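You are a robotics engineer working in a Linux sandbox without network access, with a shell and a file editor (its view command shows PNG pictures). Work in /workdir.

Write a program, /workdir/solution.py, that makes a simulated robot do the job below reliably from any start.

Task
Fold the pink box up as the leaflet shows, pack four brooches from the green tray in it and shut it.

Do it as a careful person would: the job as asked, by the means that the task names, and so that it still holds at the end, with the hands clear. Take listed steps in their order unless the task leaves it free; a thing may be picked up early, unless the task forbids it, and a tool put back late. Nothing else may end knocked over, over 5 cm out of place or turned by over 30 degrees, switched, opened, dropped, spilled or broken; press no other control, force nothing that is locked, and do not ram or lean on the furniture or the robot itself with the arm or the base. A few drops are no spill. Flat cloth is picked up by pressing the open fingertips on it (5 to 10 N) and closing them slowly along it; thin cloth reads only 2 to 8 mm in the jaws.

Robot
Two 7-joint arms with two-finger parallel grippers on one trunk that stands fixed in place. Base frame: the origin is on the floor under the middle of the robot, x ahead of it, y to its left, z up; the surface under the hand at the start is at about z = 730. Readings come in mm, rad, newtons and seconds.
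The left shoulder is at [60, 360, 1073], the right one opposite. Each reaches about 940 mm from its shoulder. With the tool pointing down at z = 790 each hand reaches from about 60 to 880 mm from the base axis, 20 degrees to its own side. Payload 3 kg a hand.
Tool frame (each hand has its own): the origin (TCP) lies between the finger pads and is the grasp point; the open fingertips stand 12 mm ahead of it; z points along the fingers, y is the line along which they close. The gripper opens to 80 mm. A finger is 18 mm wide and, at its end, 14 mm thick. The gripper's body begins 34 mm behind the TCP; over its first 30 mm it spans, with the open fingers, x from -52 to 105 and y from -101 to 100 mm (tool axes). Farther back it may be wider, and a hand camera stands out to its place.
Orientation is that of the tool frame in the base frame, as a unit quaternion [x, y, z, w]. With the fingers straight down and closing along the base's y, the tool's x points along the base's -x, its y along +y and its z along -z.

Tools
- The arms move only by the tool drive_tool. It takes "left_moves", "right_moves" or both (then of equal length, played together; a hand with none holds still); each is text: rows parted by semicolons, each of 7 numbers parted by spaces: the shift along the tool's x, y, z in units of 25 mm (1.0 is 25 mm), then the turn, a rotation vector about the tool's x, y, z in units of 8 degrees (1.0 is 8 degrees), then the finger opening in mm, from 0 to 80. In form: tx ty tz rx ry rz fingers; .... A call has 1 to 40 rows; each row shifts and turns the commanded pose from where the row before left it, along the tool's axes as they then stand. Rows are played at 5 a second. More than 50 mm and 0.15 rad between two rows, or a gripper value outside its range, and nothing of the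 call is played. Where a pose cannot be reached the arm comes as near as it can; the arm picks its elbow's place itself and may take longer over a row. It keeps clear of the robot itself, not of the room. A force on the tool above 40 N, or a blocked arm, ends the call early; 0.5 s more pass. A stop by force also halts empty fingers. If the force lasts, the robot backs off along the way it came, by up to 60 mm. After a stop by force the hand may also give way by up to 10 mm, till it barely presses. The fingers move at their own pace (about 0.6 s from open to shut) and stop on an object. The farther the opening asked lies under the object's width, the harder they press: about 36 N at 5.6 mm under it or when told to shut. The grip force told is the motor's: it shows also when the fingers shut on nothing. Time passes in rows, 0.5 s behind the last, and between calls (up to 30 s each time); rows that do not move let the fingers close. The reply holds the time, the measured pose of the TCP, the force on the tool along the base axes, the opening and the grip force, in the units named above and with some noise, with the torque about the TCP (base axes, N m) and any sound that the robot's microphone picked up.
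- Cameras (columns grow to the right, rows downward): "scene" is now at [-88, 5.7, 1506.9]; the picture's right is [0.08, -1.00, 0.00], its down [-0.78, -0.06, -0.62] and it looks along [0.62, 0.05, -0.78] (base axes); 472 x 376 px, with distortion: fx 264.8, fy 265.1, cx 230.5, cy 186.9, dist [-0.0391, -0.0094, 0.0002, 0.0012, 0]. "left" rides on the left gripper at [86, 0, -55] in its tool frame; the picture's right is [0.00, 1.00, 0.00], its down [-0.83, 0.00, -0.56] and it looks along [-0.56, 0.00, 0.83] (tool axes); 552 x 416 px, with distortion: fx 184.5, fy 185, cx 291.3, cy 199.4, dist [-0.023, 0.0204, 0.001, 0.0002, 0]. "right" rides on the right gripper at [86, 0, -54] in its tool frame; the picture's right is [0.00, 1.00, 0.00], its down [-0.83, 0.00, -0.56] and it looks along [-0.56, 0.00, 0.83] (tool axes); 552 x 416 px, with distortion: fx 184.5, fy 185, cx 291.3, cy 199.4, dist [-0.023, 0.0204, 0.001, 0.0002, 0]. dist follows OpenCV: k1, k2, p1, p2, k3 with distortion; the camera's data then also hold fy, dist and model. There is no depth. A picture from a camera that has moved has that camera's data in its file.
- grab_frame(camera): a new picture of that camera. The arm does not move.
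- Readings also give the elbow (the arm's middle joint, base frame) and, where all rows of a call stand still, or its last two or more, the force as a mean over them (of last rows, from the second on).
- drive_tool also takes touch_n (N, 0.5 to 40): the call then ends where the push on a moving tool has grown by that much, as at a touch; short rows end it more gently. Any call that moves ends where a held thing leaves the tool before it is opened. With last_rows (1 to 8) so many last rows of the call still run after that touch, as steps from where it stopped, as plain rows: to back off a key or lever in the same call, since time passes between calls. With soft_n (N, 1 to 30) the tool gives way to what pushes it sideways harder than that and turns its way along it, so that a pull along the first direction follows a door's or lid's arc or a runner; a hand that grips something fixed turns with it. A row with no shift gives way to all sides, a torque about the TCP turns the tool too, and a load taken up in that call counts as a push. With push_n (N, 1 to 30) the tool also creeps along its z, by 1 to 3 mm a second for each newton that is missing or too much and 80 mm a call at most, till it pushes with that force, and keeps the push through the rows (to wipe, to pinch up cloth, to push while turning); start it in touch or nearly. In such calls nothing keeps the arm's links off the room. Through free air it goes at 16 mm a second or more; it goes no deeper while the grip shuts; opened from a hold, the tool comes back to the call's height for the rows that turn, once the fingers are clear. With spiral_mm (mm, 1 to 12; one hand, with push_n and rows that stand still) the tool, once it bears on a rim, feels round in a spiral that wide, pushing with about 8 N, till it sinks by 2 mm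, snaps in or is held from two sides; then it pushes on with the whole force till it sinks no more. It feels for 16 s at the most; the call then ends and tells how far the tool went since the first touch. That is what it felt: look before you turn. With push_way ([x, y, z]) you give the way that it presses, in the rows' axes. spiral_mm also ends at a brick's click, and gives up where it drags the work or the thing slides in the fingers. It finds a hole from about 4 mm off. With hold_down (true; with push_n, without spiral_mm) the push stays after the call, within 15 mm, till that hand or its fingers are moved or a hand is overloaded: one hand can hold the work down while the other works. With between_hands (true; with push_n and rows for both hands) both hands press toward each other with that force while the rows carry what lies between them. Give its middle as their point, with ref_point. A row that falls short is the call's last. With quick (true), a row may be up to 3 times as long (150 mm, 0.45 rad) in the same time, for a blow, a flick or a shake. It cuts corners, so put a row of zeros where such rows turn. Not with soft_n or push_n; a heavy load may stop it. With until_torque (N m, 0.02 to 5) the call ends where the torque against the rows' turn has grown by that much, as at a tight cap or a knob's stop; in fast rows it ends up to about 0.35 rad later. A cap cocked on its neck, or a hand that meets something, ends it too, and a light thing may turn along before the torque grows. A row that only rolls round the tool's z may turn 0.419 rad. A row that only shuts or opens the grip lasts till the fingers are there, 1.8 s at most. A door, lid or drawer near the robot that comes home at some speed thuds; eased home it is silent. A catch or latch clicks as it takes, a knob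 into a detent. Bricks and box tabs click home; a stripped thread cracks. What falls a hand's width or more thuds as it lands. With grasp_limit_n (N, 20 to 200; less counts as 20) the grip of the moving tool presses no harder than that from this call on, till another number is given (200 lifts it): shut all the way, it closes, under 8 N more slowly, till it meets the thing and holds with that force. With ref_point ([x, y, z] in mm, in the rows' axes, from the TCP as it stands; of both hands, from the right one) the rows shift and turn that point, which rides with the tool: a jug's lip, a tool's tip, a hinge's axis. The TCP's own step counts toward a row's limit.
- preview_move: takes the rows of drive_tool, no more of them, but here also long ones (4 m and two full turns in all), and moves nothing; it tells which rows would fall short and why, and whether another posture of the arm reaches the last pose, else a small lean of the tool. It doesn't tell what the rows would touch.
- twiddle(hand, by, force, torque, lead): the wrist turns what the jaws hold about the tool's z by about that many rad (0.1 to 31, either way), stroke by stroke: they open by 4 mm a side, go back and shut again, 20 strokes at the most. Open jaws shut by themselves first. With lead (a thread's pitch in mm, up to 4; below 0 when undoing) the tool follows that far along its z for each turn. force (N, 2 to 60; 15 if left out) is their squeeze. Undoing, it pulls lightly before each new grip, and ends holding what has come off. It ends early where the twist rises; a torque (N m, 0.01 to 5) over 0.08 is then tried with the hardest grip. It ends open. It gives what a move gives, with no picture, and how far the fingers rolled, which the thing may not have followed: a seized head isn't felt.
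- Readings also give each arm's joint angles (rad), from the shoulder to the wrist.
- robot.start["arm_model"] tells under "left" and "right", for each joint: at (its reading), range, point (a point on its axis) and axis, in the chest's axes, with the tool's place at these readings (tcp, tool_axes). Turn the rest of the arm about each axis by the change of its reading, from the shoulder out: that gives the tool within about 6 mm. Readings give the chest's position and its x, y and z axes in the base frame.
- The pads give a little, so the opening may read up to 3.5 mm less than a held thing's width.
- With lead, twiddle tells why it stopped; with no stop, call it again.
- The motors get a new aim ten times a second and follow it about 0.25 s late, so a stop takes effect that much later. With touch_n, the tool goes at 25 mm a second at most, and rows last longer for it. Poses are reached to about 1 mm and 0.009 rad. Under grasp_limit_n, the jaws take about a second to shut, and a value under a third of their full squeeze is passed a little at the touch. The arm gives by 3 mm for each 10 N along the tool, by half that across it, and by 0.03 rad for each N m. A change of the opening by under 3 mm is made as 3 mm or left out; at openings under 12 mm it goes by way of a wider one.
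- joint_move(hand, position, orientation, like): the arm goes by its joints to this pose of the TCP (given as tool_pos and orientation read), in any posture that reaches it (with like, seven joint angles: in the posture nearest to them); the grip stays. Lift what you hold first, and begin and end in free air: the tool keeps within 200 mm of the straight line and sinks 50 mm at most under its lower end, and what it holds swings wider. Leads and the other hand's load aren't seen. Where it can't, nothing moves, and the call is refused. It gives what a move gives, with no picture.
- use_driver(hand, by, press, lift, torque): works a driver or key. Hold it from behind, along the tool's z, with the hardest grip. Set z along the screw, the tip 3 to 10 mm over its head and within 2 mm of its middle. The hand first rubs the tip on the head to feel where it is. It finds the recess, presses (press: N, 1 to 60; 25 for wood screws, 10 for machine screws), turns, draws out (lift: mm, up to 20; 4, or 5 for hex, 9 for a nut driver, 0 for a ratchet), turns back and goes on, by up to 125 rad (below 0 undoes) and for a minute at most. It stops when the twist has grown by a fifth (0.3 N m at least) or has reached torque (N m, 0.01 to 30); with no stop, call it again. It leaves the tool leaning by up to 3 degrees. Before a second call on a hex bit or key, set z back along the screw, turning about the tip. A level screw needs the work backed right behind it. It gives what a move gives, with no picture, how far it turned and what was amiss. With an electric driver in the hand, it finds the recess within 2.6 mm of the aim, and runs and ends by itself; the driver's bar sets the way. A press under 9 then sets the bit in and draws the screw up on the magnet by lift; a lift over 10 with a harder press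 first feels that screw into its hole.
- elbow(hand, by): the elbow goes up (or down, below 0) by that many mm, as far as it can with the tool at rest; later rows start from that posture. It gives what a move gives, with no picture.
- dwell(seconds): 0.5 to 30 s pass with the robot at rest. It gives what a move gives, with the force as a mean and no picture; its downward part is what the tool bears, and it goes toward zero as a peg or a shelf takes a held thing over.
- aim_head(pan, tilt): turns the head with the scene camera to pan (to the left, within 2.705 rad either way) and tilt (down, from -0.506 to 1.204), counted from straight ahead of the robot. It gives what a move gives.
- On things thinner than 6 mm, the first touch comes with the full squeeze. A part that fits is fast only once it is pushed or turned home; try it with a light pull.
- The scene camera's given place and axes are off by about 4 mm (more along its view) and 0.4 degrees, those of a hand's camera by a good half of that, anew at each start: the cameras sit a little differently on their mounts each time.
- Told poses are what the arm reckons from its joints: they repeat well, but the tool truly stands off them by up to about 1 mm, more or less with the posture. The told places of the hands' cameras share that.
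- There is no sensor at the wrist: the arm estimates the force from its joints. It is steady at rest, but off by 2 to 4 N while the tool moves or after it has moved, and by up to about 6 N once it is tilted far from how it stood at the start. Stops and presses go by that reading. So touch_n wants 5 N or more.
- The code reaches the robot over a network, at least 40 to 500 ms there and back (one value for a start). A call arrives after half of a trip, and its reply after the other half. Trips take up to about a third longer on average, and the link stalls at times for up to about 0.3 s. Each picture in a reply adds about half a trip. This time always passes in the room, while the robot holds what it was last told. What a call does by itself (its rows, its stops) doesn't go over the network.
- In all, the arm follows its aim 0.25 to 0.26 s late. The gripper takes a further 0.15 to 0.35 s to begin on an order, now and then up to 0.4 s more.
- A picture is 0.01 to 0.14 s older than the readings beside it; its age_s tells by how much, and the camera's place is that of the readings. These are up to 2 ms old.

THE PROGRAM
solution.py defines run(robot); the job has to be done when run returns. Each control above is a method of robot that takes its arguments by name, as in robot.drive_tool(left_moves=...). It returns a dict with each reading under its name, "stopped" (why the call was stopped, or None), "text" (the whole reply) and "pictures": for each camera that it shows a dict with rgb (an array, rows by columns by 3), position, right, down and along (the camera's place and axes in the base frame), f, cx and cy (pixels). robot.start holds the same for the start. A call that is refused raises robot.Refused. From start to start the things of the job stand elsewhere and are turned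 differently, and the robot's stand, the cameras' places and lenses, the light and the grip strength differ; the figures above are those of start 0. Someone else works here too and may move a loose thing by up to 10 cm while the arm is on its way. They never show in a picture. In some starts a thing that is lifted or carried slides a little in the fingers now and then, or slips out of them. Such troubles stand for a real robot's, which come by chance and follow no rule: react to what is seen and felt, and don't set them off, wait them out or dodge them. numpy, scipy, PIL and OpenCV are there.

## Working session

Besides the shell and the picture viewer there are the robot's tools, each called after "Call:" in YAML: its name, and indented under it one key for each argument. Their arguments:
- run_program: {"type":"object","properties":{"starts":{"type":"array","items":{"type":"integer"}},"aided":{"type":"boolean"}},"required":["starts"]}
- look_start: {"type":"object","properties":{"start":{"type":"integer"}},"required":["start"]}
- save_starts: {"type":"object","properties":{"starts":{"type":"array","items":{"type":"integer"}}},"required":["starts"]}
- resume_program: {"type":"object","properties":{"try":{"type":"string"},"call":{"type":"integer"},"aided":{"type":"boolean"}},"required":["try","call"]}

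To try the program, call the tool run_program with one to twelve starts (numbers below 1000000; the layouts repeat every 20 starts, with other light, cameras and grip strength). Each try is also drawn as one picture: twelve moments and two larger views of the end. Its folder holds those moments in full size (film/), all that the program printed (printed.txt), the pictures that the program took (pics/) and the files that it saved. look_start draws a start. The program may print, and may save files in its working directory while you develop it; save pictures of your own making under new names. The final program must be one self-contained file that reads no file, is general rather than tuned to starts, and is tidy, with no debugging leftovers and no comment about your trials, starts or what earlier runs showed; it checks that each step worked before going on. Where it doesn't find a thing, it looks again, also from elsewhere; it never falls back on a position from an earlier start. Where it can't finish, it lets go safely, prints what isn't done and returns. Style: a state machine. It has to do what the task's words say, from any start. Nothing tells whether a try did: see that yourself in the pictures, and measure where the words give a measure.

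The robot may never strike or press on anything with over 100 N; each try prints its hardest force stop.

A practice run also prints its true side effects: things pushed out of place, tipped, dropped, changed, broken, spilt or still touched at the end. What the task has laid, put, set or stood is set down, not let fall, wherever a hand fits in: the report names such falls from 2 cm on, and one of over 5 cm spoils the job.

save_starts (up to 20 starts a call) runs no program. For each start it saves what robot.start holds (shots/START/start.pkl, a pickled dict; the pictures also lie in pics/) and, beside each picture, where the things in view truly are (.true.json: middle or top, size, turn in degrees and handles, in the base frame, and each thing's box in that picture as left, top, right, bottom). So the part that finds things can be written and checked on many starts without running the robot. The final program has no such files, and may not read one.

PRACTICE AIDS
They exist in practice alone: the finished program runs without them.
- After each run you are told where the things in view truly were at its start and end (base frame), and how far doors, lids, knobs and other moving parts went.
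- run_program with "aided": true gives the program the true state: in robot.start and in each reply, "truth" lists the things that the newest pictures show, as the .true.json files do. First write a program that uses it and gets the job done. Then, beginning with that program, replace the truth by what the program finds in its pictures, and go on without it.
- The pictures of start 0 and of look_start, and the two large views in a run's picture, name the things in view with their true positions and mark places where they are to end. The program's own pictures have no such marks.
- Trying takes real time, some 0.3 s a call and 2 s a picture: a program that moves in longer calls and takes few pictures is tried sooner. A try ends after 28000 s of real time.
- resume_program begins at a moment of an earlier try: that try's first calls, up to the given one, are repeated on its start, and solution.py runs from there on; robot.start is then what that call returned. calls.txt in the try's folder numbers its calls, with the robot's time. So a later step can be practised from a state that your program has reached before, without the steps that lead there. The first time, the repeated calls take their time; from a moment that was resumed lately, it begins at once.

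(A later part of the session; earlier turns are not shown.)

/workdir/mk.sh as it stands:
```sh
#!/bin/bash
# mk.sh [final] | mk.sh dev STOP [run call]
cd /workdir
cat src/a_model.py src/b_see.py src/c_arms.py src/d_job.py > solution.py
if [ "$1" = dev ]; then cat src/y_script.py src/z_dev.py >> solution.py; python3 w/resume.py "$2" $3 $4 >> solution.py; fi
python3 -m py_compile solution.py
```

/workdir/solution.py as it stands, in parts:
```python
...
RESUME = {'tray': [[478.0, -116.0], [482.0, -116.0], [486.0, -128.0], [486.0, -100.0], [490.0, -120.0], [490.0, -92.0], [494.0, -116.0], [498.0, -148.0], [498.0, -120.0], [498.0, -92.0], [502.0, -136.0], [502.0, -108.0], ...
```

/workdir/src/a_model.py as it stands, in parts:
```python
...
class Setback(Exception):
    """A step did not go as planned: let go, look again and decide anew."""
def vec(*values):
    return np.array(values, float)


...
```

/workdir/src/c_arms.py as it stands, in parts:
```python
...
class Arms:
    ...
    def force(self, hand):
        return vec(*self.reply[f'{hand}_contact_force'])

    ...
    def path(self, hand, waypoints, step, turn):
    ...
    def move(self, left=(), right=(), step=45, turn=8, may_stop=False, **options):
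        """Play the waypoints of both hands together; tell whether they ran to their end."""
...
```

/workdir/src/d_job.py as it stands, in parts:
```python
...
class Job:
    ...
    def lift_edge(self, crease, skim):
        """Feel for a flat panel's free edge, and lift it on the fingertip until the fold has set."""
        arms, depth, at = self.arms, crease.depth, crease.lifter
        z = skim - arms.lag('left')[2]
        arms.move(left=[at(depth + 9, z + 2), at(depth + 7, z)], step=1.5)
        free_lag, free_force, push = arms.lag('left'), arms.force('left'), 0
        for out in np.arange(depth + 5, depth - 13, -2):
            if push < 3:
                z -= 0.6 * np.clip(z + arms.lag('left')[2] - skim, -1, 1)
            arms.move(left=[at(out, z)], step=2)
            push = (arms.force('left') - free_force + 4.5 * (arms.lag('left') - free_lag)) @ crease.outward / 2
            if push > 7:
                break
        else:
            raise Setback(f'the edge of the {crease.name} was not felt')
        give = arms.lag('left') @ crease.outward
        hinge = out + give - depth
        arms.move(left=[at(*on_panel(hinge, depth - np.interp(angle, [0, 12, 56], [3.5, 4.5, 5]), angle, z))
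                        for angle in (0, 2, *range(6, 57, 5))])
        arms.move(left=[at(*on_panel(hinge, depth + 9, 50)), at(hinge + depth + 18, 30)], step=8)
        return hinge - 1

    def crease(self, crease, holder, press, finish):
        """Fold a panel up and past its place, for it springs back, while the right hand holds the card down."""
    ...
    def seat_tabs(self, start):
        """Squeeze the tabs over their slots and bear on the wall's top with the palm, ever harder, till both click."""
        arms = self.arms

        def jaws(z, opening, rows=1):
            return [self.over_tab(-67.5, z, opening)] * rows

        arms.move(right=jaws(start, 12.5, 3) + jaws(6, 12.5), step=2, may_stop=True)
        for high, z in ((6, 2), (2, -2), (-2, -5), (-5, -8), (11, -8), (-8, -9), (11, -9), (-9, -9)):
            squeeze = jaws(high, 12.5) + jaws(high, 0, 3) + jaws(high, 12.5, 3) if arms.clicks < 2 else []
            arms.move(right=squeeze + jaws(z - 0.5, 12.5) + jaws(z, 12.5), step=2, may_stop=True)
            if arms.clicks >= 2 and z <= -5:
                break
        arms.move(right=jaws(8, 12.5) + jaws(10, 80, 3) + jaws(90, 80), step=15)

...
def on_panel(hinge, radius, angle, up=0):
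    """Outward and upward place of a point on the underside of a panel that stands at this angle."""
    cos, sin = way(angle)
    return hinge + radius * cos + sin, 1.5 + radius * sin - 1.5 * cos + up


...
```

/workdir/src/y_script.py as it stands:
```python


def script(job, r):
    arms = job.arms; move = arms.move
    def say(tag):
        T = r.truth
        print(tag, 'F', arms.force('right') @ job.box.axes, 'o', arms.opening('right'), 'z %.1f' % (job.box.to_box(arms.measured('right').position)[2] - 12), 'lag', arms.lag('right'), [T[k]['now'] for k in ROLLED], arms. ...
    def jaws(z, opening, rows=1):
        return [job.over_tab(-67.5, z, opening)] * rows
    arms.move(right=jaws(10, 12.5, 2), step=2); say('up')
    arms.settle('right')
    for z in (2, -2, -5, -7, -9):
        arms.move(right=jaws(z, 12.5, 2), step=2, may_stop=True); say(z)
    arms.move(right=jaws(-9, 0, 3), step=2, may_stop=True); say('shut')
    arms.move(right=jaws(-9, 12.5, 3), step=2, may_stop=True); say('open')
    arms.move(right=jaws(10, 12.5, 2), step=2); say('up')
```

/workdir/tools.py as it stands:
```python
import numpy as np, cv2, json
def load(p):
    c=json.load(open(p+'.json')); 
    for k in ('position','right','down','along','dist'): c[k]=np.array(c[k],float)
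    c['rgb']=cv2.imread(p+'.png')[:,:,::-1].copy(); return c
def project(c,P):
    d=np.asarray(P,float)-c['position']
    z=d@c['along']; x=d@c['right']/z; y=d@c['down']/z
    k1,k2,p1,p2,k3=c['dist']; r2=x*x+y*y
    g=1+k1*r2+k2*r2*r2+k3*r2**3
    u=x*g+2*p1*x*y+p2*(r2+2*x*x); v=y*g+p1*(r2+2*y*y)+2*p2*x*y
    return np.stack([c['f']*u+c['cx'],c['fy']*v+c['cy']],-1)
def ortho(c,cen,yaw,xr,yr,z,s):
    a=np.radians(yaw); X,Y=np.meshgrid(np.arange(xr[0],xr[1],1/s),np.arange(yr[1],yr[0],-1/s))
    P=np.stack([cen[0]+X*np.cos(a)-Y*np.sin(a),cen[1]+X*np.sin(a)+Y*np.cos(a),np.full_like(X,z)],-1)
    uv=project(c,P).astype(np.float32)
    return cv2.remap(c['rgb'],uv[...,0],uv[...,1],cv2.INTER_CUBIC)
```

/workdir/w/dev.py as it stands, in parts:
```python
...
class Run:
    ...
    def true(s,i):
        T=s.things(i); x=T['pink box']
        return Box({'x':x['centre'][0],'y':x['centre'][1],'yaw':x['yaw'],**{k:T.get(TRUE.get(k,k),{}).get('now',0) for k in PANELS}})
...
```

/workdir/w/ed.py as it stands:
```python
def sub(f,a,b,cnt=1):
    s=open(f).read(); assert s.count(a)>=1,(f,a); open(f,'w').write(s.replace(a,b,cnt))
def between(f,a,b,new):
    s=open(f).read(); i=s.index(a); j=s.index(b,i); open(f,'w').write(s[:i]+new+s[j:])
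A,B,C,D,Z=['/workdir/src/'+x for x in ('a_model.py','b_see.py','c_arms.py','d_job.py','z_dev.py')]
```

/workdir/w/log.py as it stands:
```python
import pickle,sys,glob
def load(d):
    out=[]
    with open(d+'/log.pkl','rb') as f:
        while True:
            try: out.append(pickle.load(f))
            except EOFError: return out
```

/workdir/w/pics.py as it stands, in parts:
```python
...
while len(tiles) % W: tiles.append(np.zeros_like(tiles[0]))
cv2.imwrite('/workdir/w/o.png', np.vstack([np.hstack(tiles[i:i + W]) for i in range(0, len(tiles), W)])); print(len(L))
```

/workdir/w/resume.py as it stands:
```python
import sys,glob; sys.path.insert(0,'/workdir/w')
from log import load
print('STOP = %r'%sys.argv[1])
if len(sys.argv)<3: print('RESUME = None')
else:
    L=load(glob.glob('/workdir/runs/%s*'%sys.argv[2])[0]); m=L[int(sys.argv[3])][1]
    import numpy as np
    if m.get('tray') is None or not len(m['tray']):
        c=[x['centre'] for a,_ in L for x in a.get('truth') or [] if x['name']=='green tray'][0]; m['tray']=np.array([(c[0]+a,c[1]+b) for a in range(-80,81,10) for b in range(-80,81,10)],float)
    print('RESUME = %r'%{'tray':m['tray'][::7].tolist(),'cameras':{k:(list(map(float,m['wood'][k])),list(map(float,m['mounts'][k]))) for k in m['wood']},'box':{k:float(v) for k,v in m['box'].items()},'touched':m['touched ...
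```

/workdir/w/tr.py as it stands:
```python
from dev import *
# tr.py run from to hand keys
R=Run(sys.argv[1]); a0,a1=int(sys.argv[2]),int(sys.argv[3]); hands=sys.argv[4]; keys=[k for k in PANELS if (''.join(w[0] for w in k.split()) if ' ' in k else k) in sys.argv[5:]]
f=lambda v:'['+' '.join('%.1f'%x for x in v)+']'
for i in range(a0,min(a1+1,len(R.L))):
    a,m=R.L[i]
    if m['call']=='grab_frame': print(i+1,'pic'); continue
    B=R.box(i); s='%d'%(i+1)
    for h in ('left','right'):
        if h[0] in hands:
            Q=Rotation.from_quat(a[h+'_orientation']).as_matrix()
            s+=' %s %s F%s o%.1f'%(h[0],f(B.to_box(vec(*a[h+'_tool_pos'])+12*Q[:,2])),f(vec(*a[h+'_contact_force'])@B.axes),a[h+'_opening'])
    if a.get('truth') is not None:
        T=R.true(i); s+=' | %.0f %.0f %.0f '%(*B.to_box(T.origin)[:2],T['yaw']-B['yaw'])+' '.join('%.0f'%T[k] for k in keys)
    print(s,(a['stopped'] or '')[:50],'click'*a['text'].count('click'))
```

```bash
cd /workdir && python3 - <<'EOF'
import sys; sys.path.insert(0, '/workdir/w')
from ed import *
sub(D, "(-5, -8), (11, -8), (-8, -9), (11, -9), (-9, -9)):", "(-5, -9), (11, -9), (-9, -9), (11, -9), (-9, -9)):")
sub(D, "if arms.clicks >= 2 and z <= -5:", "if arms.clicks >= 2 and z <= -9:")
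EOF
./mk.sh dev fold_ear 074_start115 56; cd w; python3 tr.py 074_start115 56 76 l ns | cut -c1-120
```

```text
57 l [-81.3 17.4 84.1] F[1.7 1.0 0.9] o0.0 | 1 3 -0 0  
58 pic
59 l [-81.2 17.5 13.7] F[1.0 0.3 2.2] o0.0 | 1 3 -0 0  
60 l [-81.1 17.1 7.0] F[2.3 2.5 10.9] o0.0 | 1 3 -0 0  
61 l [-153.5 16.4 11.6] F[2.2 2.3 1.2] o0.0 | -0 2 -0 0  
62 l [-153.7 16.1 11.4] F[2.2 1.3 0.7] o0.0 | -0 2 -0 0  
63 l [-153.9 16.1 11.5] F[2.3 1.3 0.7] o0.0 | 1 3 -0 0  
64 l [-151.9 16.0 5.2] F[0.3 0.1 1.7] o0.0 | 1 3 -0 0  
65 l [-149.7 16.5 5.1] F[-1.6 1.8 2.0] o0.0 | 1 3 -0 0  
66 l [-147.3 16.3 5.2] F[-0.8 1.2 1.2] o0.0 | 1 3 -0 0  
67 l [-145.8 16.1 4.6] F[-0.5 0.6 1.0] o0.0 | 1 3 -0 0  
68 l [-142.9 15.7 4.9] F[-0.6 0.9 2.1] o0.0 | 1 3 -0 0  
69 l [-142.2 15.8 4.8] F[-3.2 0.4 2.0] o0.0 | 1 3 -0 -0  
70 l [-141.1 16.2 4.8] F[-5.8 1.2 1.3] o0.0 | 2 3 -0 -0  
71 l [-139.6 16.7 4.7] F[-8.0 1.1 1.7] o0.0 | 4 3 -0 -0  
72 l [-119.7 17.0 41.9] F[-7.0 3.4 2.2] o0.0 | 5 3 -0 50  
73 l [-158.0 16.6 33.4] F[1.2 0.2 0.6] o0.0 | 5 3 -0 20  
74 l [-139.2 46.5 7.3] F[-1.4 -0.2 1.3] o0.0 | 5 3 -0 20  
75 l [-108.7 46.4 38.3] F[-4.8 0.9 3.7] o0.0 | 6 4 -1 66  
76 l [-52.4 46.4 22.0] F[-5.2 1.2 16.6] o0.0 | 6 4 -1 151  
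77 l [-116.5 46.0 93.3] F[0.6 0.1 0.5] o0.0 | 6 4 -1 82  
```

Call:
resume_program:
  try: "073_start115"
  call: 53
  aided: true

```text
start 115: the program ran to its end; ended at 147 s after 29 calls; force stops 0; side effects: none; picture: runs/076_start115/film.png
truly, at the start (base frame, mm): pink box middle [595.0, 214.0, 731.0], turned -11.0 degrees; brooch middle [587.0, -83.0, 746.0], turned -28.0 degrees; pink box inside top [595.0, 216.0, 733.0], turned -11.0 degrees; brooch middle [627.0, -147.0, 746.0], turned -108.0 degrees; brooch middle [563.0, -187.0, 746.0], turned -148.0 degrees; brooch middle [523.0, -123.0, 746.0], turned -68.0 degrees; pink box back wall middle [613.0, 309.0, 731.0], turned to -0.0 degrees (shut 90.0, open 0.0); pink box left back ear middle [509.0, 328.0, 731.0], turned to 0.0 degrees (shut 90.0, open 0.0); pink box left side middle [490.0, 234.0, 731.0], turned to -0.0 degrees (shut 90.0, open 0.0); pink box lid middle [630.0, 398.0, 731.0], turned to 0.0 degrees (shut 90.0, open 0.0); pink box left lid wing middle [537.0, 419.0, 731.0], turned to 0.0 degrees (shut 90.0, open 0.0); pink box right back ear middle [717.0, 288.0, 731.0], turned to 0.0 degrees (shut 90.0, open 0.0); pink box right side middle [699.0, 194.0, 731.0], turned to -0.0 degrees (shut 90.0, open 0.0); pink box right lid wing middle [724.0, 383.0, 731.0], turned to 0.0 degrees (shut 90.0, open 0.0); green tray middle [575.0, -134.0, 735.0], turned 32.0 degrees; pink box front wall middle [576.0, 120.0, 731.0], turned to -0.0 degrees (shut 90.0, open 0.0)
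truly, at the end (base frame, mm): pink box middle [502.0, 221.0, 732.0], turned -3.0 degrees; brooch middle [587.0, -83.0, 746.0], turned -28.0 degrees; pink box inside top [502.0, 222.0, 733.0], turned -3.0 degrees; brooch middle [627.0, -147.0, 746.0], turned -108.0 degrees; brooch middle [563.0, -187.0, 746.0], turned -148.0 degrees; brooch middle [523.0, -123.0, 746.0], turned -68.0 degrees; pink box inner wall middle [494.0, 69.0, 732.0], turned to 0.0 degrees (shut 90.0, open 0.0); pink box wall top middle [496.0, 97.0, 732.0], turned to -0.0 degrees (shut 90.0, open 0.0); pink box left front ear middle [404.0, 129.0, 754.0], turned to -14.1 degrees (shut 90.0, open 0.0); pink box front wall middle [497.0, 125.0, 732.0], turned to 0.1 degrees (shut 90.0, open 0.0); pink box right front ear middle [590.0, 120.0, 755.0], turned to -14.9 degrees (shut 90.0, open 0.0); pink box left side middle [416.0, 225.0, 756.0], turned to 80.3 degrees (shut 90.0, open 0.0); pink box right side middle [587.0, 216.0, 756.0], turned to 81.1 degrees (shut 90.0, open 0.0); pink box left back ear middle [415.0, 320.0, 755.0], turned to -14.1 degrees (shut 90.0, open 0.0); pink box right back ear middle [599.0, 311.0, 755.0], turned to -14.9 degrees (shut 90.0, open 0.0); pink box back wall middle [507.0, 317.0, 732.0], turned to 0.0 degrees (shut 90.0, open 0.0)
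truly, parts that move: pink box back wall turns from 90 (shut) to 0 (open) degrees: -0 at the start, -0 to 0.1 on the way, 0 at the end; pink box left back ear turns from 90 (shut) to 0 (open) degrees: 0 at the start, -32.4 to 0.1 on the way, -14.1 at the end; pink box left side turns from 90 (shut) to 0 (open) degrees: -0 at the start, -0 to 148.4 on the way, 80.3 at the end; pink box lid turns from 90 (shut) to 0 (open) degrees: 0 at the start, 0 to 0 on the way, -0 at the end; pink box left lid wing turns from 90 (shut) to 0 (open) degrees: 0 at the start, 0 to 0.2 on the way, 0.2 at the end; pink box right back ear turns from 90 (shut) to 0 (open) degrees: 0 at the start, -33.7 to 0 on the way, -14.9 at the end; pink box right side turns from 90 (shut) to 0 (open) degrees: -0 at the start, -0 to 148.7 on the way, 81.1 at the end; pink box right lid wing turns from 90 (shut) to 0 (open) degrees: 0 at the start, 0 to 0.2 on the way, 0.2 at the end
```

```bash
cd /workdir/w && cut -c1-150 ../runs/076_start115/dev.txt; python3 tr.py 076_start115 5 26 l ns | cut -c1-120
```

```text
[4 t99] fold_side -1 m0.0 a0.88 true 498 220 y-1 err 0.0 -2.5 0.3 | fs 82/81 fbe -17/-15 ffe -19/-15
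[29 t147] fold_ear 1 -1 m0.0 a0.91 true 502 221 y-3 err -0.1 -2.9 0.2 | fs 82/81 fbe -17/-15 ffe -19/-15 ns 81/80 nbe -13/-14 nfe -15/-14
{'scene': array([0., 0., 0., 0., 0., 0.]), 'right': array([-0.6,  4.9, -0.5, -0.6, -0.2,  0.3]), 'left': array([ 4.2, -2.5,  1.7,  0. ,  0.3,  0.7])} 
6 pic
7 l [-81.6 15.6 13.4] F[0.3 0.3 2.9] o0.0 | -0 3 -0 0  
8 l [-82.3 16.5 6.9] F[-1.0 0.5 11.7] o0.0 | -0 3 -0 0  
9 l [-152.5 16.9 12.3] F[1.4 1.0 1.4] o0.0 | -0 3 -0 0  
10 l [-153.8 17.1 12.1] F[-0.3 1.5 1.0] o0.0 | -0 3 -0 0  
11 l [-154.0 17.1 12.3] F[-0.2 1.5 0.9] o0.0 | -0 3 -0 0  
12 l [-152.0 16.3 5.0] F[1.4 0.8 2.4] o0.0 | 1 3 -0 0  
13 l [-149.7 17.1 4.6] F[-1.1 1.6 2.4] o0.0 | 1 3 -0 0  
14 l [-147.8 17.0 5.0] F[-1.3 -0.1 1.8] o0.0 | 1 3 -0 0  
15 l [-145.4 16.6 5.3] F[-0.6 0.4 1.8] o0.0 | 1 3 -0 0  
16 l [-143.8 16.7 4.4] F[-0.4 -0.3 1.2] o0.0 | 1 3 -0 0  
17 l [-142.5 16.3 4.4] F[-4.2 1.3 1.4] o0.0 | 1 3 -0 0  
18 l [-141.7 16.9 4.5] F[-5.4 3.0 1.8] o0.0 | 2 4 -0 -0  
19 l [-118.5 16.6 41.8] F[-0.1 -0.9 -0.1] o0.0 | 3 4 -0 9  
20 l [-160.8 16.2 34.2] F[1.1 1.2 1.1] o0.0 | 3 4 -0 9  
21 l [-141.1 46.9 7.9] F[-0.1 0.7 0.7] o0.0 | 3 4 -0 9  
22 l [-112.6 48.6 40.6] F[-13.5 5.2 11.9] o0.0 | 7 4 -2 55  
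23 l [-52.7 46.3 23.5] F[-3.3 -0.1 18.4] o0.0 | 7 4 -2 148  
24 l [-117.8 46.1 94.8] F[-0.8 0.9 0.6] o0.0 | 7 4 -2 80  
25 l [-117.4 46.0 94.4] F[0.1 1.2 1.4] o0.0 | 4 4 -2 80  
26 l [-117.5 46.2 94.5] F[1.0 2.4 0.1] o0.0 | 4 4 -2 80  
27 l [0.0 49.1 210.4] F[-0.1 1.8 0.0] o0.0 | 4 4 -2 80  
```

```bash
cd /workdir/w && cat > le.py <<'EOF'
from dev import *
NAME={'fold_side 1':'far side','fold_side -1':'near side','fold_wing 1':'far wing','fold_wing -1':'near wing','fold_flap':'flap'}
for d in sys.argv[1:]:
    R=Run(d.split('/')[-1]); lines=[l for l in open(R.d+'/dev.txt') if l.startswith('[') and ' t' in l[:8]]; s=d.split('/')[-1]
    for l,l2 in zip(lines,lines[1:]):
        st=l.split('] ')[1].split(' m')[0]
        if st not in NAME: continue
        a,b=int(l.split()[0][1:]),int(l2.split()[0][1:]); k=NAME[st]
        for i in range(a+8,b):
            x,m=R.L[i]; p=R.L[i-1][0]
            if m['call']=='drive_tool' and p.get('left_tool_pos') and x['left_tool_pos'][2]-p['left_tool_pos'][2]>20:
                t0,t1,t2=R.true(a+2),R.true(i-1),R.true(i); o=vec(0,-1,0) if k=='flap' else vec(-1 if 'far' in k else 1,0,0)
                s+=' | %s %2.0f F%4.1f s%.0f/%.0f'%(''.join(w[0] for w in k.split()),t2[k],-vec(*p['left_contact_force'])@o,(t1.origin-t0.origin)@o,(t2.origin-t0.origin)@o); break
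    print(s)
EOF
python3 le.py ../runs/06[69]_start* ../runs/074_start* ../runs/076_start115 2>&1 | cut -c1-170
```

```text
066_start23 | fs 54 F 7.9 s-1/0 | ns 18 F 7.9 s3/4 | fw 51 F 6.5 s0/-1 | nw 47 F 6.8 s2/3 | f 52 F 4.2 s-1/0
066_start28 | fs 52 F 7.2 s0/0 | ns 50 F 7.4 s3/5 | fw 52 F 5.9 s-1/-2 | nw 49 F 6.9 s1/2 | f 52 F 8.9 s-1/0
066_start31 | fs 53 F 8.3 s0/0 | ns 50 F 7.6 s2/3 | fw 51 F10.2 s-1/-1 | nw 47 F 8.1 s1/2 | f 52 F 8.6 s-1/-1
066_start32 | fs 52 F 3.9 s0/0 | ns 50 F 8.0 s1/3 | fw 51 F 9.7 s-1/-2 | nw 45 F 8.3 s1/1 | f 51 F 8.0 s-1/-1
066_start34 | fs 53 F 8.4 s0/0 | ns 50 F 7.0 s2/3 | fw 51 F 9.6 s-1/-2 | nw 46 F 4.0 s1/2 | f 54 F 7.1 s0/0
066_start35 | fs 53 F 8.2 s-1/0 | ns 11 F 4.8 s1/3
066_start37 | fs 52 F 5.8 s1/1 | ns 51 F10.8 s3/4 | fw 51 F 7.9 s-2/-2 | nw 47 F 8.5 s1/2 | f 52 F 6.3 s-1/0
066_start38 | fs 53 F 5.6 s0/0 | ns 50 F 6.1 s2/4
066_start39 | fs 53 F 5.8 s-1/0 | ns 51 F 8.3 s2/4 | fw 51 F 4.9 s-1/-1 | nw 47 F 7.9 s1/2 | f 51 F 8.9 s0/0
069_start31 | fs 52 F 5.1 s0/1 | ns 51 F 8.0 s2/4 | fw 50 F 6.9 s-1/-1 | nw 47 F 8.7 s1/3 | f 52 F 8.0 s-1/0
069_start35 | fs 52 F 7.1 s-1/0 | ns 51 F 6.7 s2/4 | fw 51 F 6.3 s-1/-1 | nw 47 F 5.3 s2/3 | f 52 F 8.4 s0/0
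069_start38 | fs 53 F 7.2 s0/0 | ns 51 F 6.1 s1/3 | fw 50 F 8.1 s-1/-2 | nw 48 F 4.7 s0/1 | f 52 F 8.4 s-2/-2
069_start39 | fs 53 F 6.3 s-1/-1 | ns 51 F 8.7 s2/4 | fw 50 F 7.0 s-1/-2 | nw 12 F 7.6 s2/3 | f 51 F 5.1 s0/0
069_start40 | fs 52 F 5.8 s-1/0 | ns 49 F 8.4 s2/4 | fw 51 F 6.3 s0/-1 | nw 47 F 7.8 s2/3 | f 52 F 8.9 s-1/-1
069_start44 | fs 52 F 9.0 s0/1 | ns 50 F 7.1 s3/5 | fw 50 F 7.1 s0/-1 | nw 49 F 7.5 s1/1 | f 53 F 7.5 s0/0
069_start47 | fs 52 F 9.5 s-1/0 | ns 49 F 4.1 s1/3 | fw 51 F 7.5 s0/-1 | nw 49 F 3.5 s0/1 | f 51 F 5.7 s0/0
069_start50 | fs 53 F 8.2 s-1/0 | ns 49 F 5.5 s1/4 | fw 50 F 9.1 s0/0 | nw 48 F 6.9 s2/3 | f 51 F 9.7 s-1/-1
074_start113 | fs 53 F 7.6 s-1/0 | ns 50 F 6.0 s3/4 | fw 50 F11.1 s-1/-2 | nw 46 F 7.3 s1/2 | f 52 F11.7 s-1/0
074_start114 | fs 53 F 6.6 s-1/0 | ns 51 F 8.0 s2/4 | fw 52 F 6.6 s0/-1 | nw 50 F 7.6 s1/2 | f 53 F11.0 s-1/-1
074_start115 | fs 53 F 9.5 s0/1 | ns 50 F 8.0 s3/4 | fw 50 F 7.9 s0/-1 | nw 48 F 8.9 s1/3 | f 52 F 7.0 s-1/-1
074_start116 | fs 53 F 7.7 s0/0 | ns 50 F 4.1 s1/3 | fw 50 F 8.3 s-1/-2 | nw 49 F 6.2 s1/2 | f 51 F 8.4 s-1/-1
074_start117 | fs 52 F 7.5 s0/0 | ns 50 F 7.4 s2/3 | fw 50 F 8.7 s0/-1 | nw 47 F 7.8 s1/2 | f 51 F 6.5 s-2/-2
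076_start115 | ns  9 F 5.4 s2/3
```

```bash
cd /workdir/w && python3 - <<'EOF'
s=open('le.py').read()
s=s.replace("""s+=' | %s %2.0f F%4.1f s%.0f/%.0f'%(''.join(w[0] for w in k.split()),t2[k],-vec(*p['left_contact_force'])@o,(t1.origin-t0.origin)@o,(t2.origin-t0.origin)@o); break""",
"""dF=vec(*x['left_contact_force'])-vec(*R.L[i+1][0]['left_contact_force']); s+=' | %s %2.0f %4.1f %4.1f r%2.0f s%.0f'%(''.join(w[0] for w in k.split()),t2[k],-dF@o,dF[2],R.true(i+1)[k],(t2.origin-t0.origin)@o); break""")
open('le.py','w').write(s)
EOF
python3 le.py ../runs/06[69]_start* ../runs/074_start* ../runs/076_start115 2>&1 | cut -c5-170
```

```text
start23 | fs 54  7.6  3.6 r23 s0 | ns 18  0.8  0.5 r18 s4 | fw 51  6.0  0.6 r22 s-1 | nw 47  9.1  4.1 r19 s3 | f 52  8.8  4.2 r22 s0
start28 | fs 52  7.2  1.7 r22 s0 | ns 50  8.6  4.8 r21 s5 | fw 52  5.5  3.7 r22 s-2 | nw 49  9.3  3.8 r20 s2 | f 52  8.3  3.9 r22 s0
start31 | fs 53  7.5  1.6 r23 s0 | ns 50 10.8  4.6 r21 s3 | fw 51 10.2  3.4 r22 s-1 | nw 47 11.8  2.0 r19 s2 | f 52 10.5  3.1 r22 s-1
start32 | fs 52  8.5  2.5 r22 s0 | ns 50 10.5  3.6 r20 s3 | fw 51  7.3  3.7 r21 s-2 | nw 45  9.0  4.0 r18 s1 | f 51  9.3  3.7 r21 s-1
start34 | fs 53  8.3  2.7 r22 s0 | ns 50  9.3  4.0 r21 s3 | fw 51 10.0  5.6 r22 s-2 | nw 46  9.6  2.4 r18 s2 | f 54 11.5  4.5 r23 s0
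start35 | fs 53  7.4  2.4 r22 s0 | ns 11 -0.3 -0.8 r11 s3
start37 | fs 52  6.6  2.5 r22 s1 | ns 51  9.3  5.1 r21 s4 | fw 51  7.6  3.8 r22 s-2 | nw 47  8.8  4.8 r19 s2 | f 52  9.0  5.1 r22 s0
start38 | fs 53  8.3  2.6 r22 s0 | ns 50  9.8  3.1 r21 s4
start39 | fs 53  9.4  2.1 r23 s0 | ns 51  9.0  2.5 r21 s4 | fw 51  8.4  2.4 r22 s-1 | nw 47 11.5  5.8 r19 s2 | f 51  9.1  3.7 r21 s0
start31 | fs 52  8.3  0.3 r22 s1 | ns 51  9.4  0.9 r22 s4 | fw 50  8.2  2.1 r21 s-1 | nw 47  9.9  4.2 r20 s3 | f 52 10.6  6.3 r22 s0
start35 | fs 52  6.8  2.9 r22 s0 | ns 51  6.3  3.0 r22 s4 | fw 51  9.1  2.3 r22 s-1 | nw 47  9.6  5.1 r19 s3 | f 52  9.8  6.2 r22 s0
start38 | fs 53  8.1  4.0 r22 s0 | ns 51  8.5  4.7 r21 s3 | fw 50  8.6  4.0 r21 s-2 | nw 48  7.9  2.0 r19 s1 | f 52  9.9  8.5 r22 s-2
start39 | fs 53  6.4  0.2 r22 s-1 | ns 51  9.8  2.5 r21 s4 | fw 50  8.4  1.9 r21 s-2 | nw 12  2.4 -2.1 r12 s3 | f 51  9.5  2.7 r21 s0
start40 | fs 52  7.5  2.1 r22 s0 | ns 49 11.4  2.1 r20 s4 | fw 51  7.3  1.2 r21 s-1 | nw 47 11.6  1.9 r19 s3 | f 52 10.2  5.5 r22 s-1
start44 | fs 52  8.9  1.9 r22 s1 | ns 50 11.0  2.6 r21 s5 | fw 50  8.0  1.4 r21 s-1 | nw 49 11.1  2.2 r20 s1 | f 53  8.1  6.3 r22 s0
start47 | fs 52  6.9  1.9 r22 s0 | ns 49  6.3  2.6 r20 s3 | fw 51  9.1  3.5 r22 s-1 | nw 49  8.5  3.6 r20 s1 | f 51  8.9  6.1 r22 s0
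start50 | fs 53  6.8  0.8 r23 s0 | ns 49  9.8  3.4 r21 s4 | fw 50  7.1  1.0 r21 s0 | nw 48 12.3  2.0 r20 s3 | f 51  9.5  5.3 r22 s-1
start113 | fs 53  6.5  3.1 r22 s0 | ns 50 10.7  3.7 r20 s4 | fw 50  9.6  1.2 r21 s-2 | nw 46  9.6  5.2 r19 s2 | f 52  9.1  3.3 r22 s0
start114 | fs 53  4.3  2.1 r23 s0 | ns 51  6.2  6.9 r21 s4 | fw 52  7.5 -0.7 r22 s-1 | nw 50  9.5  5.6 r21 s2 | f 53  7.5  3.7 r23 s-1
start115 | fs 53  8.4  1.0 r22 s1 | ns 50  8.2  1.6 r20 s4 | fw 50 10.2  0.5 r21 s-1 | nw 48 11.5  3.7 r20 s3 | f 52  7.9  3.8 r22 s-1
start116 | fs 53  7.3  3.9 r22 s0 | ns 50  7.9  3.1 r20 s3 | fw 50  8.0  2.8 r21 s-2 | nw 49 10.8  3.8 r20 s2 | f 51  9.7  4.9 r22 s-1
start117 | fs 52  9.5  3.9 r22 s0 | ns 50  9.8  1.8 r20 s3 | fw 50 10.1  3.6 r21 s-1 | nw 47 10.6  4.9 r19 s2 | f 51 11.1  3.5 r21 s-2
start115 | ns  9  1.2 -1.2 r 9 s3
```

```bash
cd /workdir && python3 - <<'EOF'
import sys; sys.path.insert(0, '/workdir/w')
from ed import *
sub(D, '''        arms.move(left=[at(*on_panel(hinge, depth - np.interp(angle, [0, 12, 56], [3.5, 4.5, 5]), angle, z))
                        for angle in (0, 2, *range(6, 57, 5))])
        arms.move(left=[at(*on_panel(hinge, depth + 9, 50)), at(hinge + depth + 18, 30)], step=8)
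        return hinge - 1
''', '''        bites = (3.5, 6, 7) if crease.outward[0] < -0.5 else (3.5, 4.5, 5)  # the holding arm yields most to the far side
        arms.move(left=[at(*on_panel(hinge, depth - np.interp(angle, (0, 12, 56), bites), angle, z))
                        for angle in (0, 2, *range(6, 57, 5))])
        bearing = arms.force('left')
        arms.move(left=[at(*on_panel(hinge, depth + 9, 50)), at(hinge + depth + 18, 30)], step=8)
        if (bearing - arms.force('left')) @ crease.outward < 3:
            raise Setback(f'the edge of the {crease.name} has slipped off the finger')
        return hinge - 1
''')
EOF
awk 'length>120' src/d_job.py; ./mk.sh dev fold_ear 074_start115 56; grep -n "fold_side -1\|fold_wing -1" runs/066_start23/dev.txt runs/066_start35/dev.txt runs/069_start39/dev.txt | cut -c1-80
```

```text
        bites = (3.5, 6, 7) if crease.outward[0] < -0.5 else (3.5, 4.5, 5)  # the holding arm yields most to the far side
runs/066_start23/dev.txt:4:[56 t106] fold_side -1 m0.0 a0.90 true 535 199 y1 err
runs/066_start23/dev.txt:12:[198 t398] fold_wing -1 m0.0 a0.83 true 531 91 y1 er
runs/066_start35/dev.txt:4:[56 t105] fold_side -1 m0.0 a0.92 true 486 217 y-1 er
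runs/069_start39/dev.txt:4:[56 t97] fold_side -1 m0.0 a0.86 true 539 245 y3 err 
runs/069_start39/dev.txt:12:[201 t358] fold_wing -1 m0.0 a0.87 true 537 107 y1 e
```

Call:
resume_program:
  try: "073_start115"
  call: 53
  aided: true

```text
start 115: the program ran to its end; ended at 147 s after 29 calls; force stops 0; side effects: none; picture: runs/077_start115/film.png
truly, at the start (base frame, mm): pink box middle [595.0, 214.0, 731.0], turned -11.0 degrees; brooch middle [587.0, -83.0, 746.0], turned -28.0 degrees; pink box inside top [595.0, 216.0, 733.0], turned -11.0 degrees; brooch middle [627.0, -147.0, 746.0], turned -108.0 degrees; brooch middle [563.0, -187.0, 746.0], turned -148.0 degrees; brooch middle [523.0, -123.0, 746.0], turned -68.0 degrees; pink box back wall middle [613.0, 309.0, 731.0], turned to -0.0 degrees (shut 90.0, open 0.0); pink box left back ear middle [509.0, 328.0, 731.0], turned to 0.0 degrees (shut 90.0, open 0.0); pink box left side middle [490.0, 234.0, 731.0], turned to -0.0 degrees (shut 90.0, open 0.0); pink box lid middle [630.0, 398.0, 731.0], turned to 0.0 degrees (shut 90.0, open 0.0); pink box left lid wing middle [537.0, 419.0, 731.0], turned to 0.0 degrees (shut 90.0, open 0.0); pink box right back ear middle [717.0, 288.0, 731.0], turned to 0.0 degrees (shut 90.0, open 0.0); pink box right side middle [699.0, 194.0, 731.0], turned to -0.0 degrees (shut 90.0, open 0.0); pink box right lid wing middle [724.0, 383.0, 731.0], turned to 0.0 degrees (shut 90.0, open 0.0); green tray middle [575.0, -134.0, 735.0], turned 32.0 degrees; pink box front wall middle [576.0, 120.0, 731.0], turned to -0.0 degrees (shut 90.0, open 0.0)
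truly, at the end (base frame, mm): pink box middle [501.0, 221.0, 732.0], turned -2.0 degrees; brooch middle [587.0, -83.0, 746.0], turned -28.0 degrees; pink box inside top [501.0, 223.0, 733.0], turned -2.0 degrees; brooch middle [627.0, -147.0, 746.0], turned -108.0 degrees; brooch middle [563.0, -187.0, 746.0], turned -148.0 degrees; brooch middle [523.0, -123.0, 746.0], turned -68.0 degrees; pink box inner wall middle [495.0, 70.0, 732.0], turned to 0.0 degrees (shut 90.0, open 0.0); pink box wall top middle [496.0, 97.0, 732.0], turned to -0.0 degrees (shut 90.0, open 0.0); pink box left front ear middle [400.0, 130.0, 754.0], turned to -25.7 degrees (shut 90.0, open 0.0); pink box front wall middle [497.0, 125.0, 732.0], turned to 0.1 degrees (shut 90.0, open 0.0); pink box right front ear middle [590.0, 121.0, 755.0], turned to -14.9 degrees (shut 90.0, open 0.0); pink box left side middle [416.0, 224.0, 756.0], turned to 82.5 degrees (shut 90.0, open 0.0); pink box right side middle [586.0, 218.0, 756.0], turned to 81.2 degrees (shut 90.0, open 0.0); pink box left back ear middle [408.0, 318.0, 754.0], turned to -25.7 degrees (shut 90.0, open 0.0); pink box right back ear middle [596.0, 313.0, 755.0], turned to -14.9 degrees (shut 90.0, open 0.0); pink box back wall middle [504.0, 317.0, 732.0], turned to -0.0 degrees (shut 90.0, open 0.0)
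truly, parts that move: pink box back wall turns from 90 (shut) to 0 (open) degrees: -0 at the start, -0 to 0.1 on the way, -0 at the end; pink box left back ear turns from 90 (shut) to 0 (open) degrees: 0 at the start, -50.1 to 0.1 on the way, -25.7 at the end; pink box left side turns from 90 (shut) to 0 (open) degrees: -0 at the start, -0.2 to 153.2 on the way, 82.5 at the end; pink box lid turns from 90 (shut) to 0 (open) degrees: 0 at the start, 0 to 0 on the way, -0 at the end; pink box left lid wing turns from 90 (shut) to 0 (open) degrees: 0 at the start, 0 to 0.2 on the way, 0.2 at the end; pink box right back ear turns from 90 (shut) to 0 (open) degrees: 0 at the start, -14.9 to 0 on the way, -14.9 at the end; pink box right side turns from 90 (shut) to 0 (open) degrees: -0 at the start, -0 to 81.2 on the way, 81.2 at the end; pink box right lid wing turns from 90 (shut) to 0 (open) degrees: 0 at the start, 0 to 0 on the way, 0 at the end
```

```bash
cd /workdir/w && python3 tr.py 077_start115 13 23 l ns | cut -c1-120; cd ..; ./mk.sh dev fold_flap 069_start39 201
```

```text
14 l [-147.2 16.6 4.3] F[-0.1 0.9 3.1] o0.0 | 0 3 -0 0  
15 l [-144.6 16.5 4.7] F[-0.3 0.1 2.3] o0.0 | 0 3 -0 0  
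16 l [-142.8 17.3 5.1] F[-2.0 -0.1 1.0] o0.0 | 1 4 -0 0  
17 l [-142.3 17.4 4.8] F[-6.0 1.0 3.9] o0.0 | 1 4 -0 -0  
18 l [-141.3 17.6 4.8] F[-8.3 3.3 1.6] o0.0 | 1 4 -0 -0  
19 l [-119.8 18.3 40.9] F[-10.3 6.0 5.8] o0.0 | 5 4 -0 50  
20 l [-159.2 16.5 33.4] F[1.9 -0.1 0.9] o0.0 | 4 4 -0 21  
21 l [-140.2 47.1 7.3] F[-0.8 -0.2 1.4] o0.0 | 4 4 -0 21  
22 l [-109.0 47.1 38.3] F[-6.0 1.8 5.8] o0.0 | 5 4 -0 66  
23 l [-52.8 46.7 21.5] F[-5.6 1.2 14.8] o0.0 | 5 4 -1 153  
24 l [-116.6 46.1 93.6] F[1.2 1.2 0.0] o0.0 | 5 4 -1 82  
```

Call:
resume_program:
  try: "069_start39"
  call: 199
  aided: true

```text
start 39: the program ran to its end; ended at 402 s after 29 calls; force stops 0; side effects: none; picture: runs/078_start39/film.png
truly, at the start (base frame, mm): pink box middle [643.0, 283.0, 731.0], turned 8.0 degrees; brooch middle [717.0, -121.0, 746.0], turned 82.0 degrees; pink box inside top [643.0, 285.0, 733.0], turned 8.0 degrees; brooch middle [641.0, -125.0, 746.0], turned 122.0 degrees; brooch middle [714.0, -47.0, 746.0], turned 2.0 degrees; brooch middle [639.0, -50.0, 746.0], turned 42.0 degrees; pink box left front ear middle [552.0, 171.0, 731.0], turned to -0.0 degrees (shut 90.0, open 0.0); pink box front wall middle [657.0, 188.0, 731.0], turned to -0.0 degrees (shut 90.0, open 0.0); pink box left side middle [538.0, 268.0, 731.0], turned to -0.0 degrees (shut 90.0, open 0.0); pink box wall top middle [661.0, 160.0, 731.0], turned to -0.0 degrees (shut 90.0, open 0.0); pink box inner wall middle [665.0, 133.0, 731.0], turned to 0.0 degrees (shut 90.0, open 0.0); pink box left back ear middle [524.0, 362.0, 731.0], turned to 0.0 degrees (shut 90.0, open 0.0); pink box back wall middle [629.0, 378.0, 731.0], turned to -0.0 degrees (shut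 90.0, open 0.0); pink box right front ear middle [762.0, 202.0, 731.0], turned to -0.0 degrees (shut 90.0, open 0.0); pink box right side middle [748.0, 298.0, 731.0], turned to -0.0 degrees (shut 90.0, open 0.0); green tray middle [678.0, -86.0, 735.0], turned -178.0 degrees
truly, at the end (base frame, mm): pink box middle [538.0, 107.0, 732.0], turned 0.0 degrees; brooch middle [717.0, -121.0, 746.0], turned 82.0 degrees; pink box inside top [538.0, 108.0, 733.0], turned 0.0 degrees; brooch middle [641.0, -125.0, 746.0], turned 122.0 degrees; brooch middle [714.0, -47.0, 746.0], turned 2.0 degrees; brooch middle [639.0, -50.0, 746.0], turned 42.0 degrees; pink box wall top middle [539.0, 38.0, 781.0], turned to 85.6 degrees (shut 90.0, open 0.0); pink box front wall middle [539.0, 35.0, 756.0], turned to 89.4 degrees (shut 90.0, open 0.0); pink box inner wall middle [539.0, 42.0, 757.0], turned to 93.5 degrees (shut 90.0, open 0.0); pink box right lid wing middle [614.0, 297.0, 750.0], turned to 88.3 degrees (shut 90.0, open 0.0); pink box left lid wing middle [459.0, 296.0, 750.0], turned to 87.8 degrees (shut 90.0, open 0.0); pink box lid middle [537.0, 294.0, 731.0], turned to 0.0 degrees (shut 90.0, open 0.0); pink box left back ear middle [483.0, 175.0, 756.0], turned to 89.0 degrees (shut 90.0, open 0.0); pink box right back ear middle [592.0, 175.0, 756.0], turned to 89.9 degrees (shut 90.0, open 0.0); pink box back wall middle [538.0, 203.0, 732.0], turned to -0.0 degrees (shut 90.0, open 0.0); green tray middle [678.0, -86.0, 735.0], turned -178.0 degrees
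truly, parts that move: pink box left front ear turns from 90 (shut) to 0 (open) degrees: -0 at the start, -50.6 to 160.6 on the way, 89.6 at the end; pink box front wall turns from 90 (shut) to 0 (open) degrees: -0 at the start, -0 to 91.1 on the way, 89.4 at the end; pink box left side turns from 90 (shut) to 0 (open) degrees: -0 at the start, -0 to 153.2 on the way, 89 at the end; pink box wall top turns from 90 (shut) to 0 (open) degrees: -0 at the start, -0.1 to 97.8 on the way, 85.6 at the end; pink box inner wall turns from 90 (shut) to 0 (open) degrees: 0 at the start, 0 to 106.7 on the way, 93.5 at the end; pink box left back ear turns from 90 (shut) to 0 (open) degrees: 0 at the start, -50.5 to 172 on the way, 89 at the end; pink box back wall turns from 90 (shut) to 0 (open) degrees: -0 at the start, -0.1 to 0.4 on the way, -0 at the end; pink box right front ear turns from 90 (shut) to 0 (open) degrees: -0 at the start, -32.5 to 160.6 on the way, 89.6 at the end
```

```bash
cd /workdir/w && python3 tr.py 078_start39 13 24 l nw | cut -c1-120; cut -c1-120 ../runs/078_start39/dev.txt; sed -n '/def lift_edge/,/def crease/p' ../src/d_job.py; sed -n '/def seat_tabs/,/def press_tabs/p' ../src/d_job.py
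```

```text
14 l [-132.1 208.5 4.9] F[-2.2 0.6 1.1] o0.0 | 1 1 0 0  
15 l [-131.3 208.4 4.6] F[-5.1 2.2 1.6] o0.0 | 1 1 0 0  
16 l [-130.0 208.8 4.5] F[-6.7 2.0 1.8] o0.0 | 2 1 0 0  
17 l [-129.0 209.0 4.3] F[-8.6 1.9 2.9] o0.0 | 2 1 0 -0  
18 l [-111.4 208.5 32.4] F[-12.4 3.6 7.2] o0.0 | 4 -1 -1 45  
19 l [-146.0 207.6 33.6] F[0.4 -0.1 -0.1] o0.0 | 4 -0 -1 18  
20 l [-126.9 207.9 7.9] F[-1.3 -0.6 1.5] o0.0 | 4 -0 -1 18  
21 l [-101.6 207.8 30.0] F[-7.8 -0.4 8.5] o0.0 | 3 -0 -1 67  
22 l [-46.3 207.3 26.7] F[-3.1 0.8 2.4] o0.0 | 3 -0 -1 150  
23 l [-43.6 207.8 12.1] F[1.5 0.2 3.8] o0.0 | 3 -0 -1 172  
24 l [-88.0 206.7 93.8] F[-0.4 -1.3 0.3] o0.0 | 3 -0 -1 88  
25 l [-87.6 206.8 93.9] F[-0.2 -1.2 0.8] o0.0 | 1 -0 -1 88  
[4 t360] fold_wing -1 m0.0 a0.89 true 537 107 y1 err 0.1 -0.0 -0.4 | fw 90/89 wt 90/86 iw 90/94 fs 90/0 fw 87/88 fbe 89/
[29 t402] fold_flap m0.0 a0.93 true 538 107 y0 err -0.0 -0.6 0.1 | fw 90/89 wt 90/86 iw 90/94 fs 90/89 fw 87/88 fbe 89/9
{'scene': array([0., 0., 0., 0., 0., 0.]), 'right': array([ 0.8,  4.8,  4.2, -0.1, -0.1, -0.2]), 'left': array([ 3.9,  3
    def lift_edge(self, crease, skim):
        """Feel for a flat panel's free edge, and lift it on the fingertip until the fold has set."""
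        arms, depth, at = self.arms, crease.depth, crease.lifter
        z = skim - arms.lag('left')[2]
        arms.move(left=[at(depth + 9, z + 2), at(depth + 7, z)], step=1.5)
        free_lag, free_force, push = arms.lag('left'), arms.force('left'), 0
        for out in np.arange(depth + 5, depth - 13, -2):
            if push < 3:
                z -= 0.6 * np.clip(z + arms.lag('left')[2] - skim, -1, 1)
            arms.move(left=[at(out, z)], step=2)
            push = (arms.force('left') - free_force + 4.5 * (arms.lag('left') - free_lag)) @ crease.outward / 2
            if push > 7:
                break
        else:
            raise Setback(f'the edge of the {crease.name} was not felt')
        give = arms.lag('left') @ crease.outward
        hinge = out + give - depth
        bites = (3.5, 6, 7) if crease.outward[0] < -0.5 else (3.5, 4.5, 5)  # the holding arm yields most to the far side
        arms.move(left=[at(*on_panel(hinge, depth - np.interp(angle, (0, 12, 56), bites), angle, z))
                        for angle in (0, 2, *range(6, 57, 5))])
        bearing = arms.force('left')
        arms.move(left=[at(*on_panel(hinge, depth + 9, 50)), at(hinge + depth + 18, 30)], step=8)
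        if (bearing - arms.force('left')) @ crease.outward < 3:
            raise Setback(f'the edge of the {crease.name} has slipped off the finger')
        return hinge - 1

    def crease(self, crease, holder, press, finish):
    def seat_tabs(self, start):
        """Squeeze the tabs over their slots and bear on the wall's top with the palm, ever harder, till both click."""
        arms = self.arms

        def jaws(z, opening, rows=1):
            return [self.over_tab(-67.5, z, opening)] * rows

        arms.move(right=jaws(start, 12.5, 3) + jaws(6, 12.5), step=2, may_stop=True)
        for high, z in ((6, 2), (2, -2), (-2, -5), (-5, -9), (11, -9), (-9, -9), (11, -9), (-9, -9)):
            squeeze = jaws(high, 12.5) + jaws(high, 0, 3) + jaws(high, 12.5, 3) if arms.clicks < 2 else []
            arms.move(right=squeeze + jaws(z - 0.5, 12.5) + jaws(z, 12.5), step=2, may_stop=True)
            if arms.clicks >= 2 and z <= -9:
                break
        arms.move(right=jaws(8, 12.5) + jaws(10, 80, 3) + jaws(90, 80), step=15)

    def press_tabs(self):
```

```bash
cd /workdir && python3 - <<'EOF'
import sys; sys.path.insert(0, '/workdir/w')
from ed import *
sub(D, '''        bites = (3.5, 6, 7) if crease.outward[0] < -0.5 else (3.5, 4.5, 5)  # the holding arm yields most to the far side
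''', '''        near = crease.outward[0] < -0.5  # the holding arm yields most to a push away from the robot
        bites = (3.5, 6, 7) if near else (3.5, 4.5, 5)
''')
EOF
./mk.sh dev fold_ear 074_start115 56 && sed -i 's/bites = (3.5, 6, 7) if near/bites = ((3, 2.5, 2) if self.tries[self.fold_side, -1] < 2 else (3.5, 6, 7)) if near/' solution.py && grep -n "bites =" solution.py
```

```text
832:        bites = ((3, 2.5, 2) if self.tries[self.fold_side, -1] < 2 else (3.5, 6, 7)) if near else (3.5, 4.5, 5)
```

Call:
resume_program:
  try: "073_start115"
  call: 53
  aided: true

```text
start 115: the program ran to its end; ended at 181 s after 51 calls; force stops 0; side effects: none; picture: runs/079_start115/film.png
truly, at the start (base frame, mm): pink box middle [595.0, 214.0, 731.0], turned -11.0 degrees; brooch middle [587.0, -83.0, 746.0], turned -28.0 degrees; pink box inside top [595.0, 216.0, 733.0], turned -11.0 degrees; brooch middle [627.0, -147.0, 746.0], turned -108.0 degrees; brooch middle [563.0, -187.0, 746.0], turned -148.0 degrees; brooch middle [523.0, -123.0, 746.0], turned -68.0 degrees; pink box back wall middle [613.0, 309.0, 731.0], turned to -0.0 degrees (shut 90.0, open 0.0); pink box left back ear middle [509.0, 328.0, 731.0], turned to 0.0 degrees (shut 90.0, open 0.0); pink box left side middle [490.0, 234.0, 731.0], turned to -0.0 degrees (shut 90.0, open 0.0); pink box lid middle [630.0, 398.0, 731.0], turned to 0.0 degrees (shut 90.0, open 0.0); pink box left lid wing middle [537.0, 419.0, 731.0], turned to 0.0 degrees (shut 90.0, open 0.0); pink box right back ear middle [717.0, 288.0, 731.0], turned to 0.0 degrees (shut 90.0, open 0.0); pink box right side middle [699.0, 194.0, 731.0], turned to -0.0 degrees (shut 90.0, open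 0.0); pink box right lid wing middle [724.0, 383.0, 731.0], turned to 0.0 degrees (shut 90.0, open 0.0); green tray middle [575.0, -134.0, 735.0], turned 32.0 degrees; pink box front wall middle [576.0, 120.0, 731.0], turned to -0.0 degrees (shut 90.0, open 0.0)
truly, at the end (base frame, mm): pink box middle [503.0, 221.0, 732.0], turned -2.0 degrees; brooch middle [587.0, -83.0, 746.0], turned -28.0 degrees; pink box inside top [503.0, 223.0, 733.0], turned -2.0 degrees; brooch middle [627.0, -147.0, 746.0], turned -108.0 degrees; brooch middle [563.0, -187.0, 746.0], turned -148.0 degrees; brooch middle [523.0, -123.0, 746.0], turned -68.0 degrees; pink box inner wall middle [497.0, 70.0, 732.0], turned to 0.0 degrees (shut 90.0, open 0.0); pink box wall top middle [498.0, 97.0, 732.0], turned to -0.0 degrees (shut 90.0, open 0.0); pink box left front ear middle [404.0, 130.0, 754.0], turned to -20.7 degrees (shut 90.0, open 0.0); pink box front wall middle [499.0, 125.0, 732.0], turned to 0.1 degrees (shut 90.0, open 0.0); pink box right front ear middle [592.0, 121.0, 755.0], turned to -14.9 degrees (shut 90.0, open 0.0); pink box left side middle [418.0, 225.0, 756.0], turned to 81.5 degrees (shut 90.0, open 0.0); pink box right side middle [588.0, 218.0, 756.0], turned to 81.1 degrees (shut 90.0, open 0.0); pink box left back ear middle [412.0, 319.0, 754.0], turned to -20.7 degrees (shut 90.0, open 0.0); pink box right back ear middle [599.0, 313.0, 755.0], turned to -14.9 degrees (shut 90.0, open 0.0); pink box back wall middle [507.0, 318.0, 732.0], turned to -0.0 degrees (shut 90.0, open 0.0)
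truly, parts that move: pink box back wall turns from 90 (shut) to 0 (open) degrees: -0 at the start, -0 to 0.1 on the way, -0 at the end; pink box left back ear turns from 90 (shut) to 0 (open) degrees: 0 at the start, -42.7 to 0.1 on the way, -20.7 at the end; pink box left side turns from 90 (shut) to 0 (open) degrees: -0 at the start, -0.1 to 151.1 on the way, 81.5 at the end; pink box lid turns from 90 (shut) to 0 (open) degrees: 0 at the start, 0 to 0 on the way, -0 at the end; pink box left lid wing turns from 90 (shut) to 0 (open) degrees: 0 at the start, 0 to 0.2 on the way, 0.2 at the end; pink box right back ear turns from 90 (shut) to 0 (open) degrees: 0 at the start, -14.9 to 0 on the way, -14.9 at the end; pink box right side turns from 90 (shut) to 0 (open) degrees: -0 at the start, -0 to 81.2 on the way, 81.1 at the end; pink box right lid wing turns from 90 (shut) to 0 (open) degrees: 0 at the start, 0 to 0 on the way, 0 at the end
fold_side: the edge of the near side has slipped off the finger
  at call 21
fold_side-1*2
```

```bash
cd /workdir && ./mk.sh dev '' && python3 w/fake.py 5 2>&1 | tail -4; ./mk.sh && awk 'length>120' solution.py; grep -c "pickle\|RESUME\|truth" solution.py; cp solution.py w/final_v2.py
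```

```text
fold_wing: the edge of the near wing was not felt
  at call 299
The box is folded, packed and shut.
press_tabs*3 fold_wing-1*4
0
```

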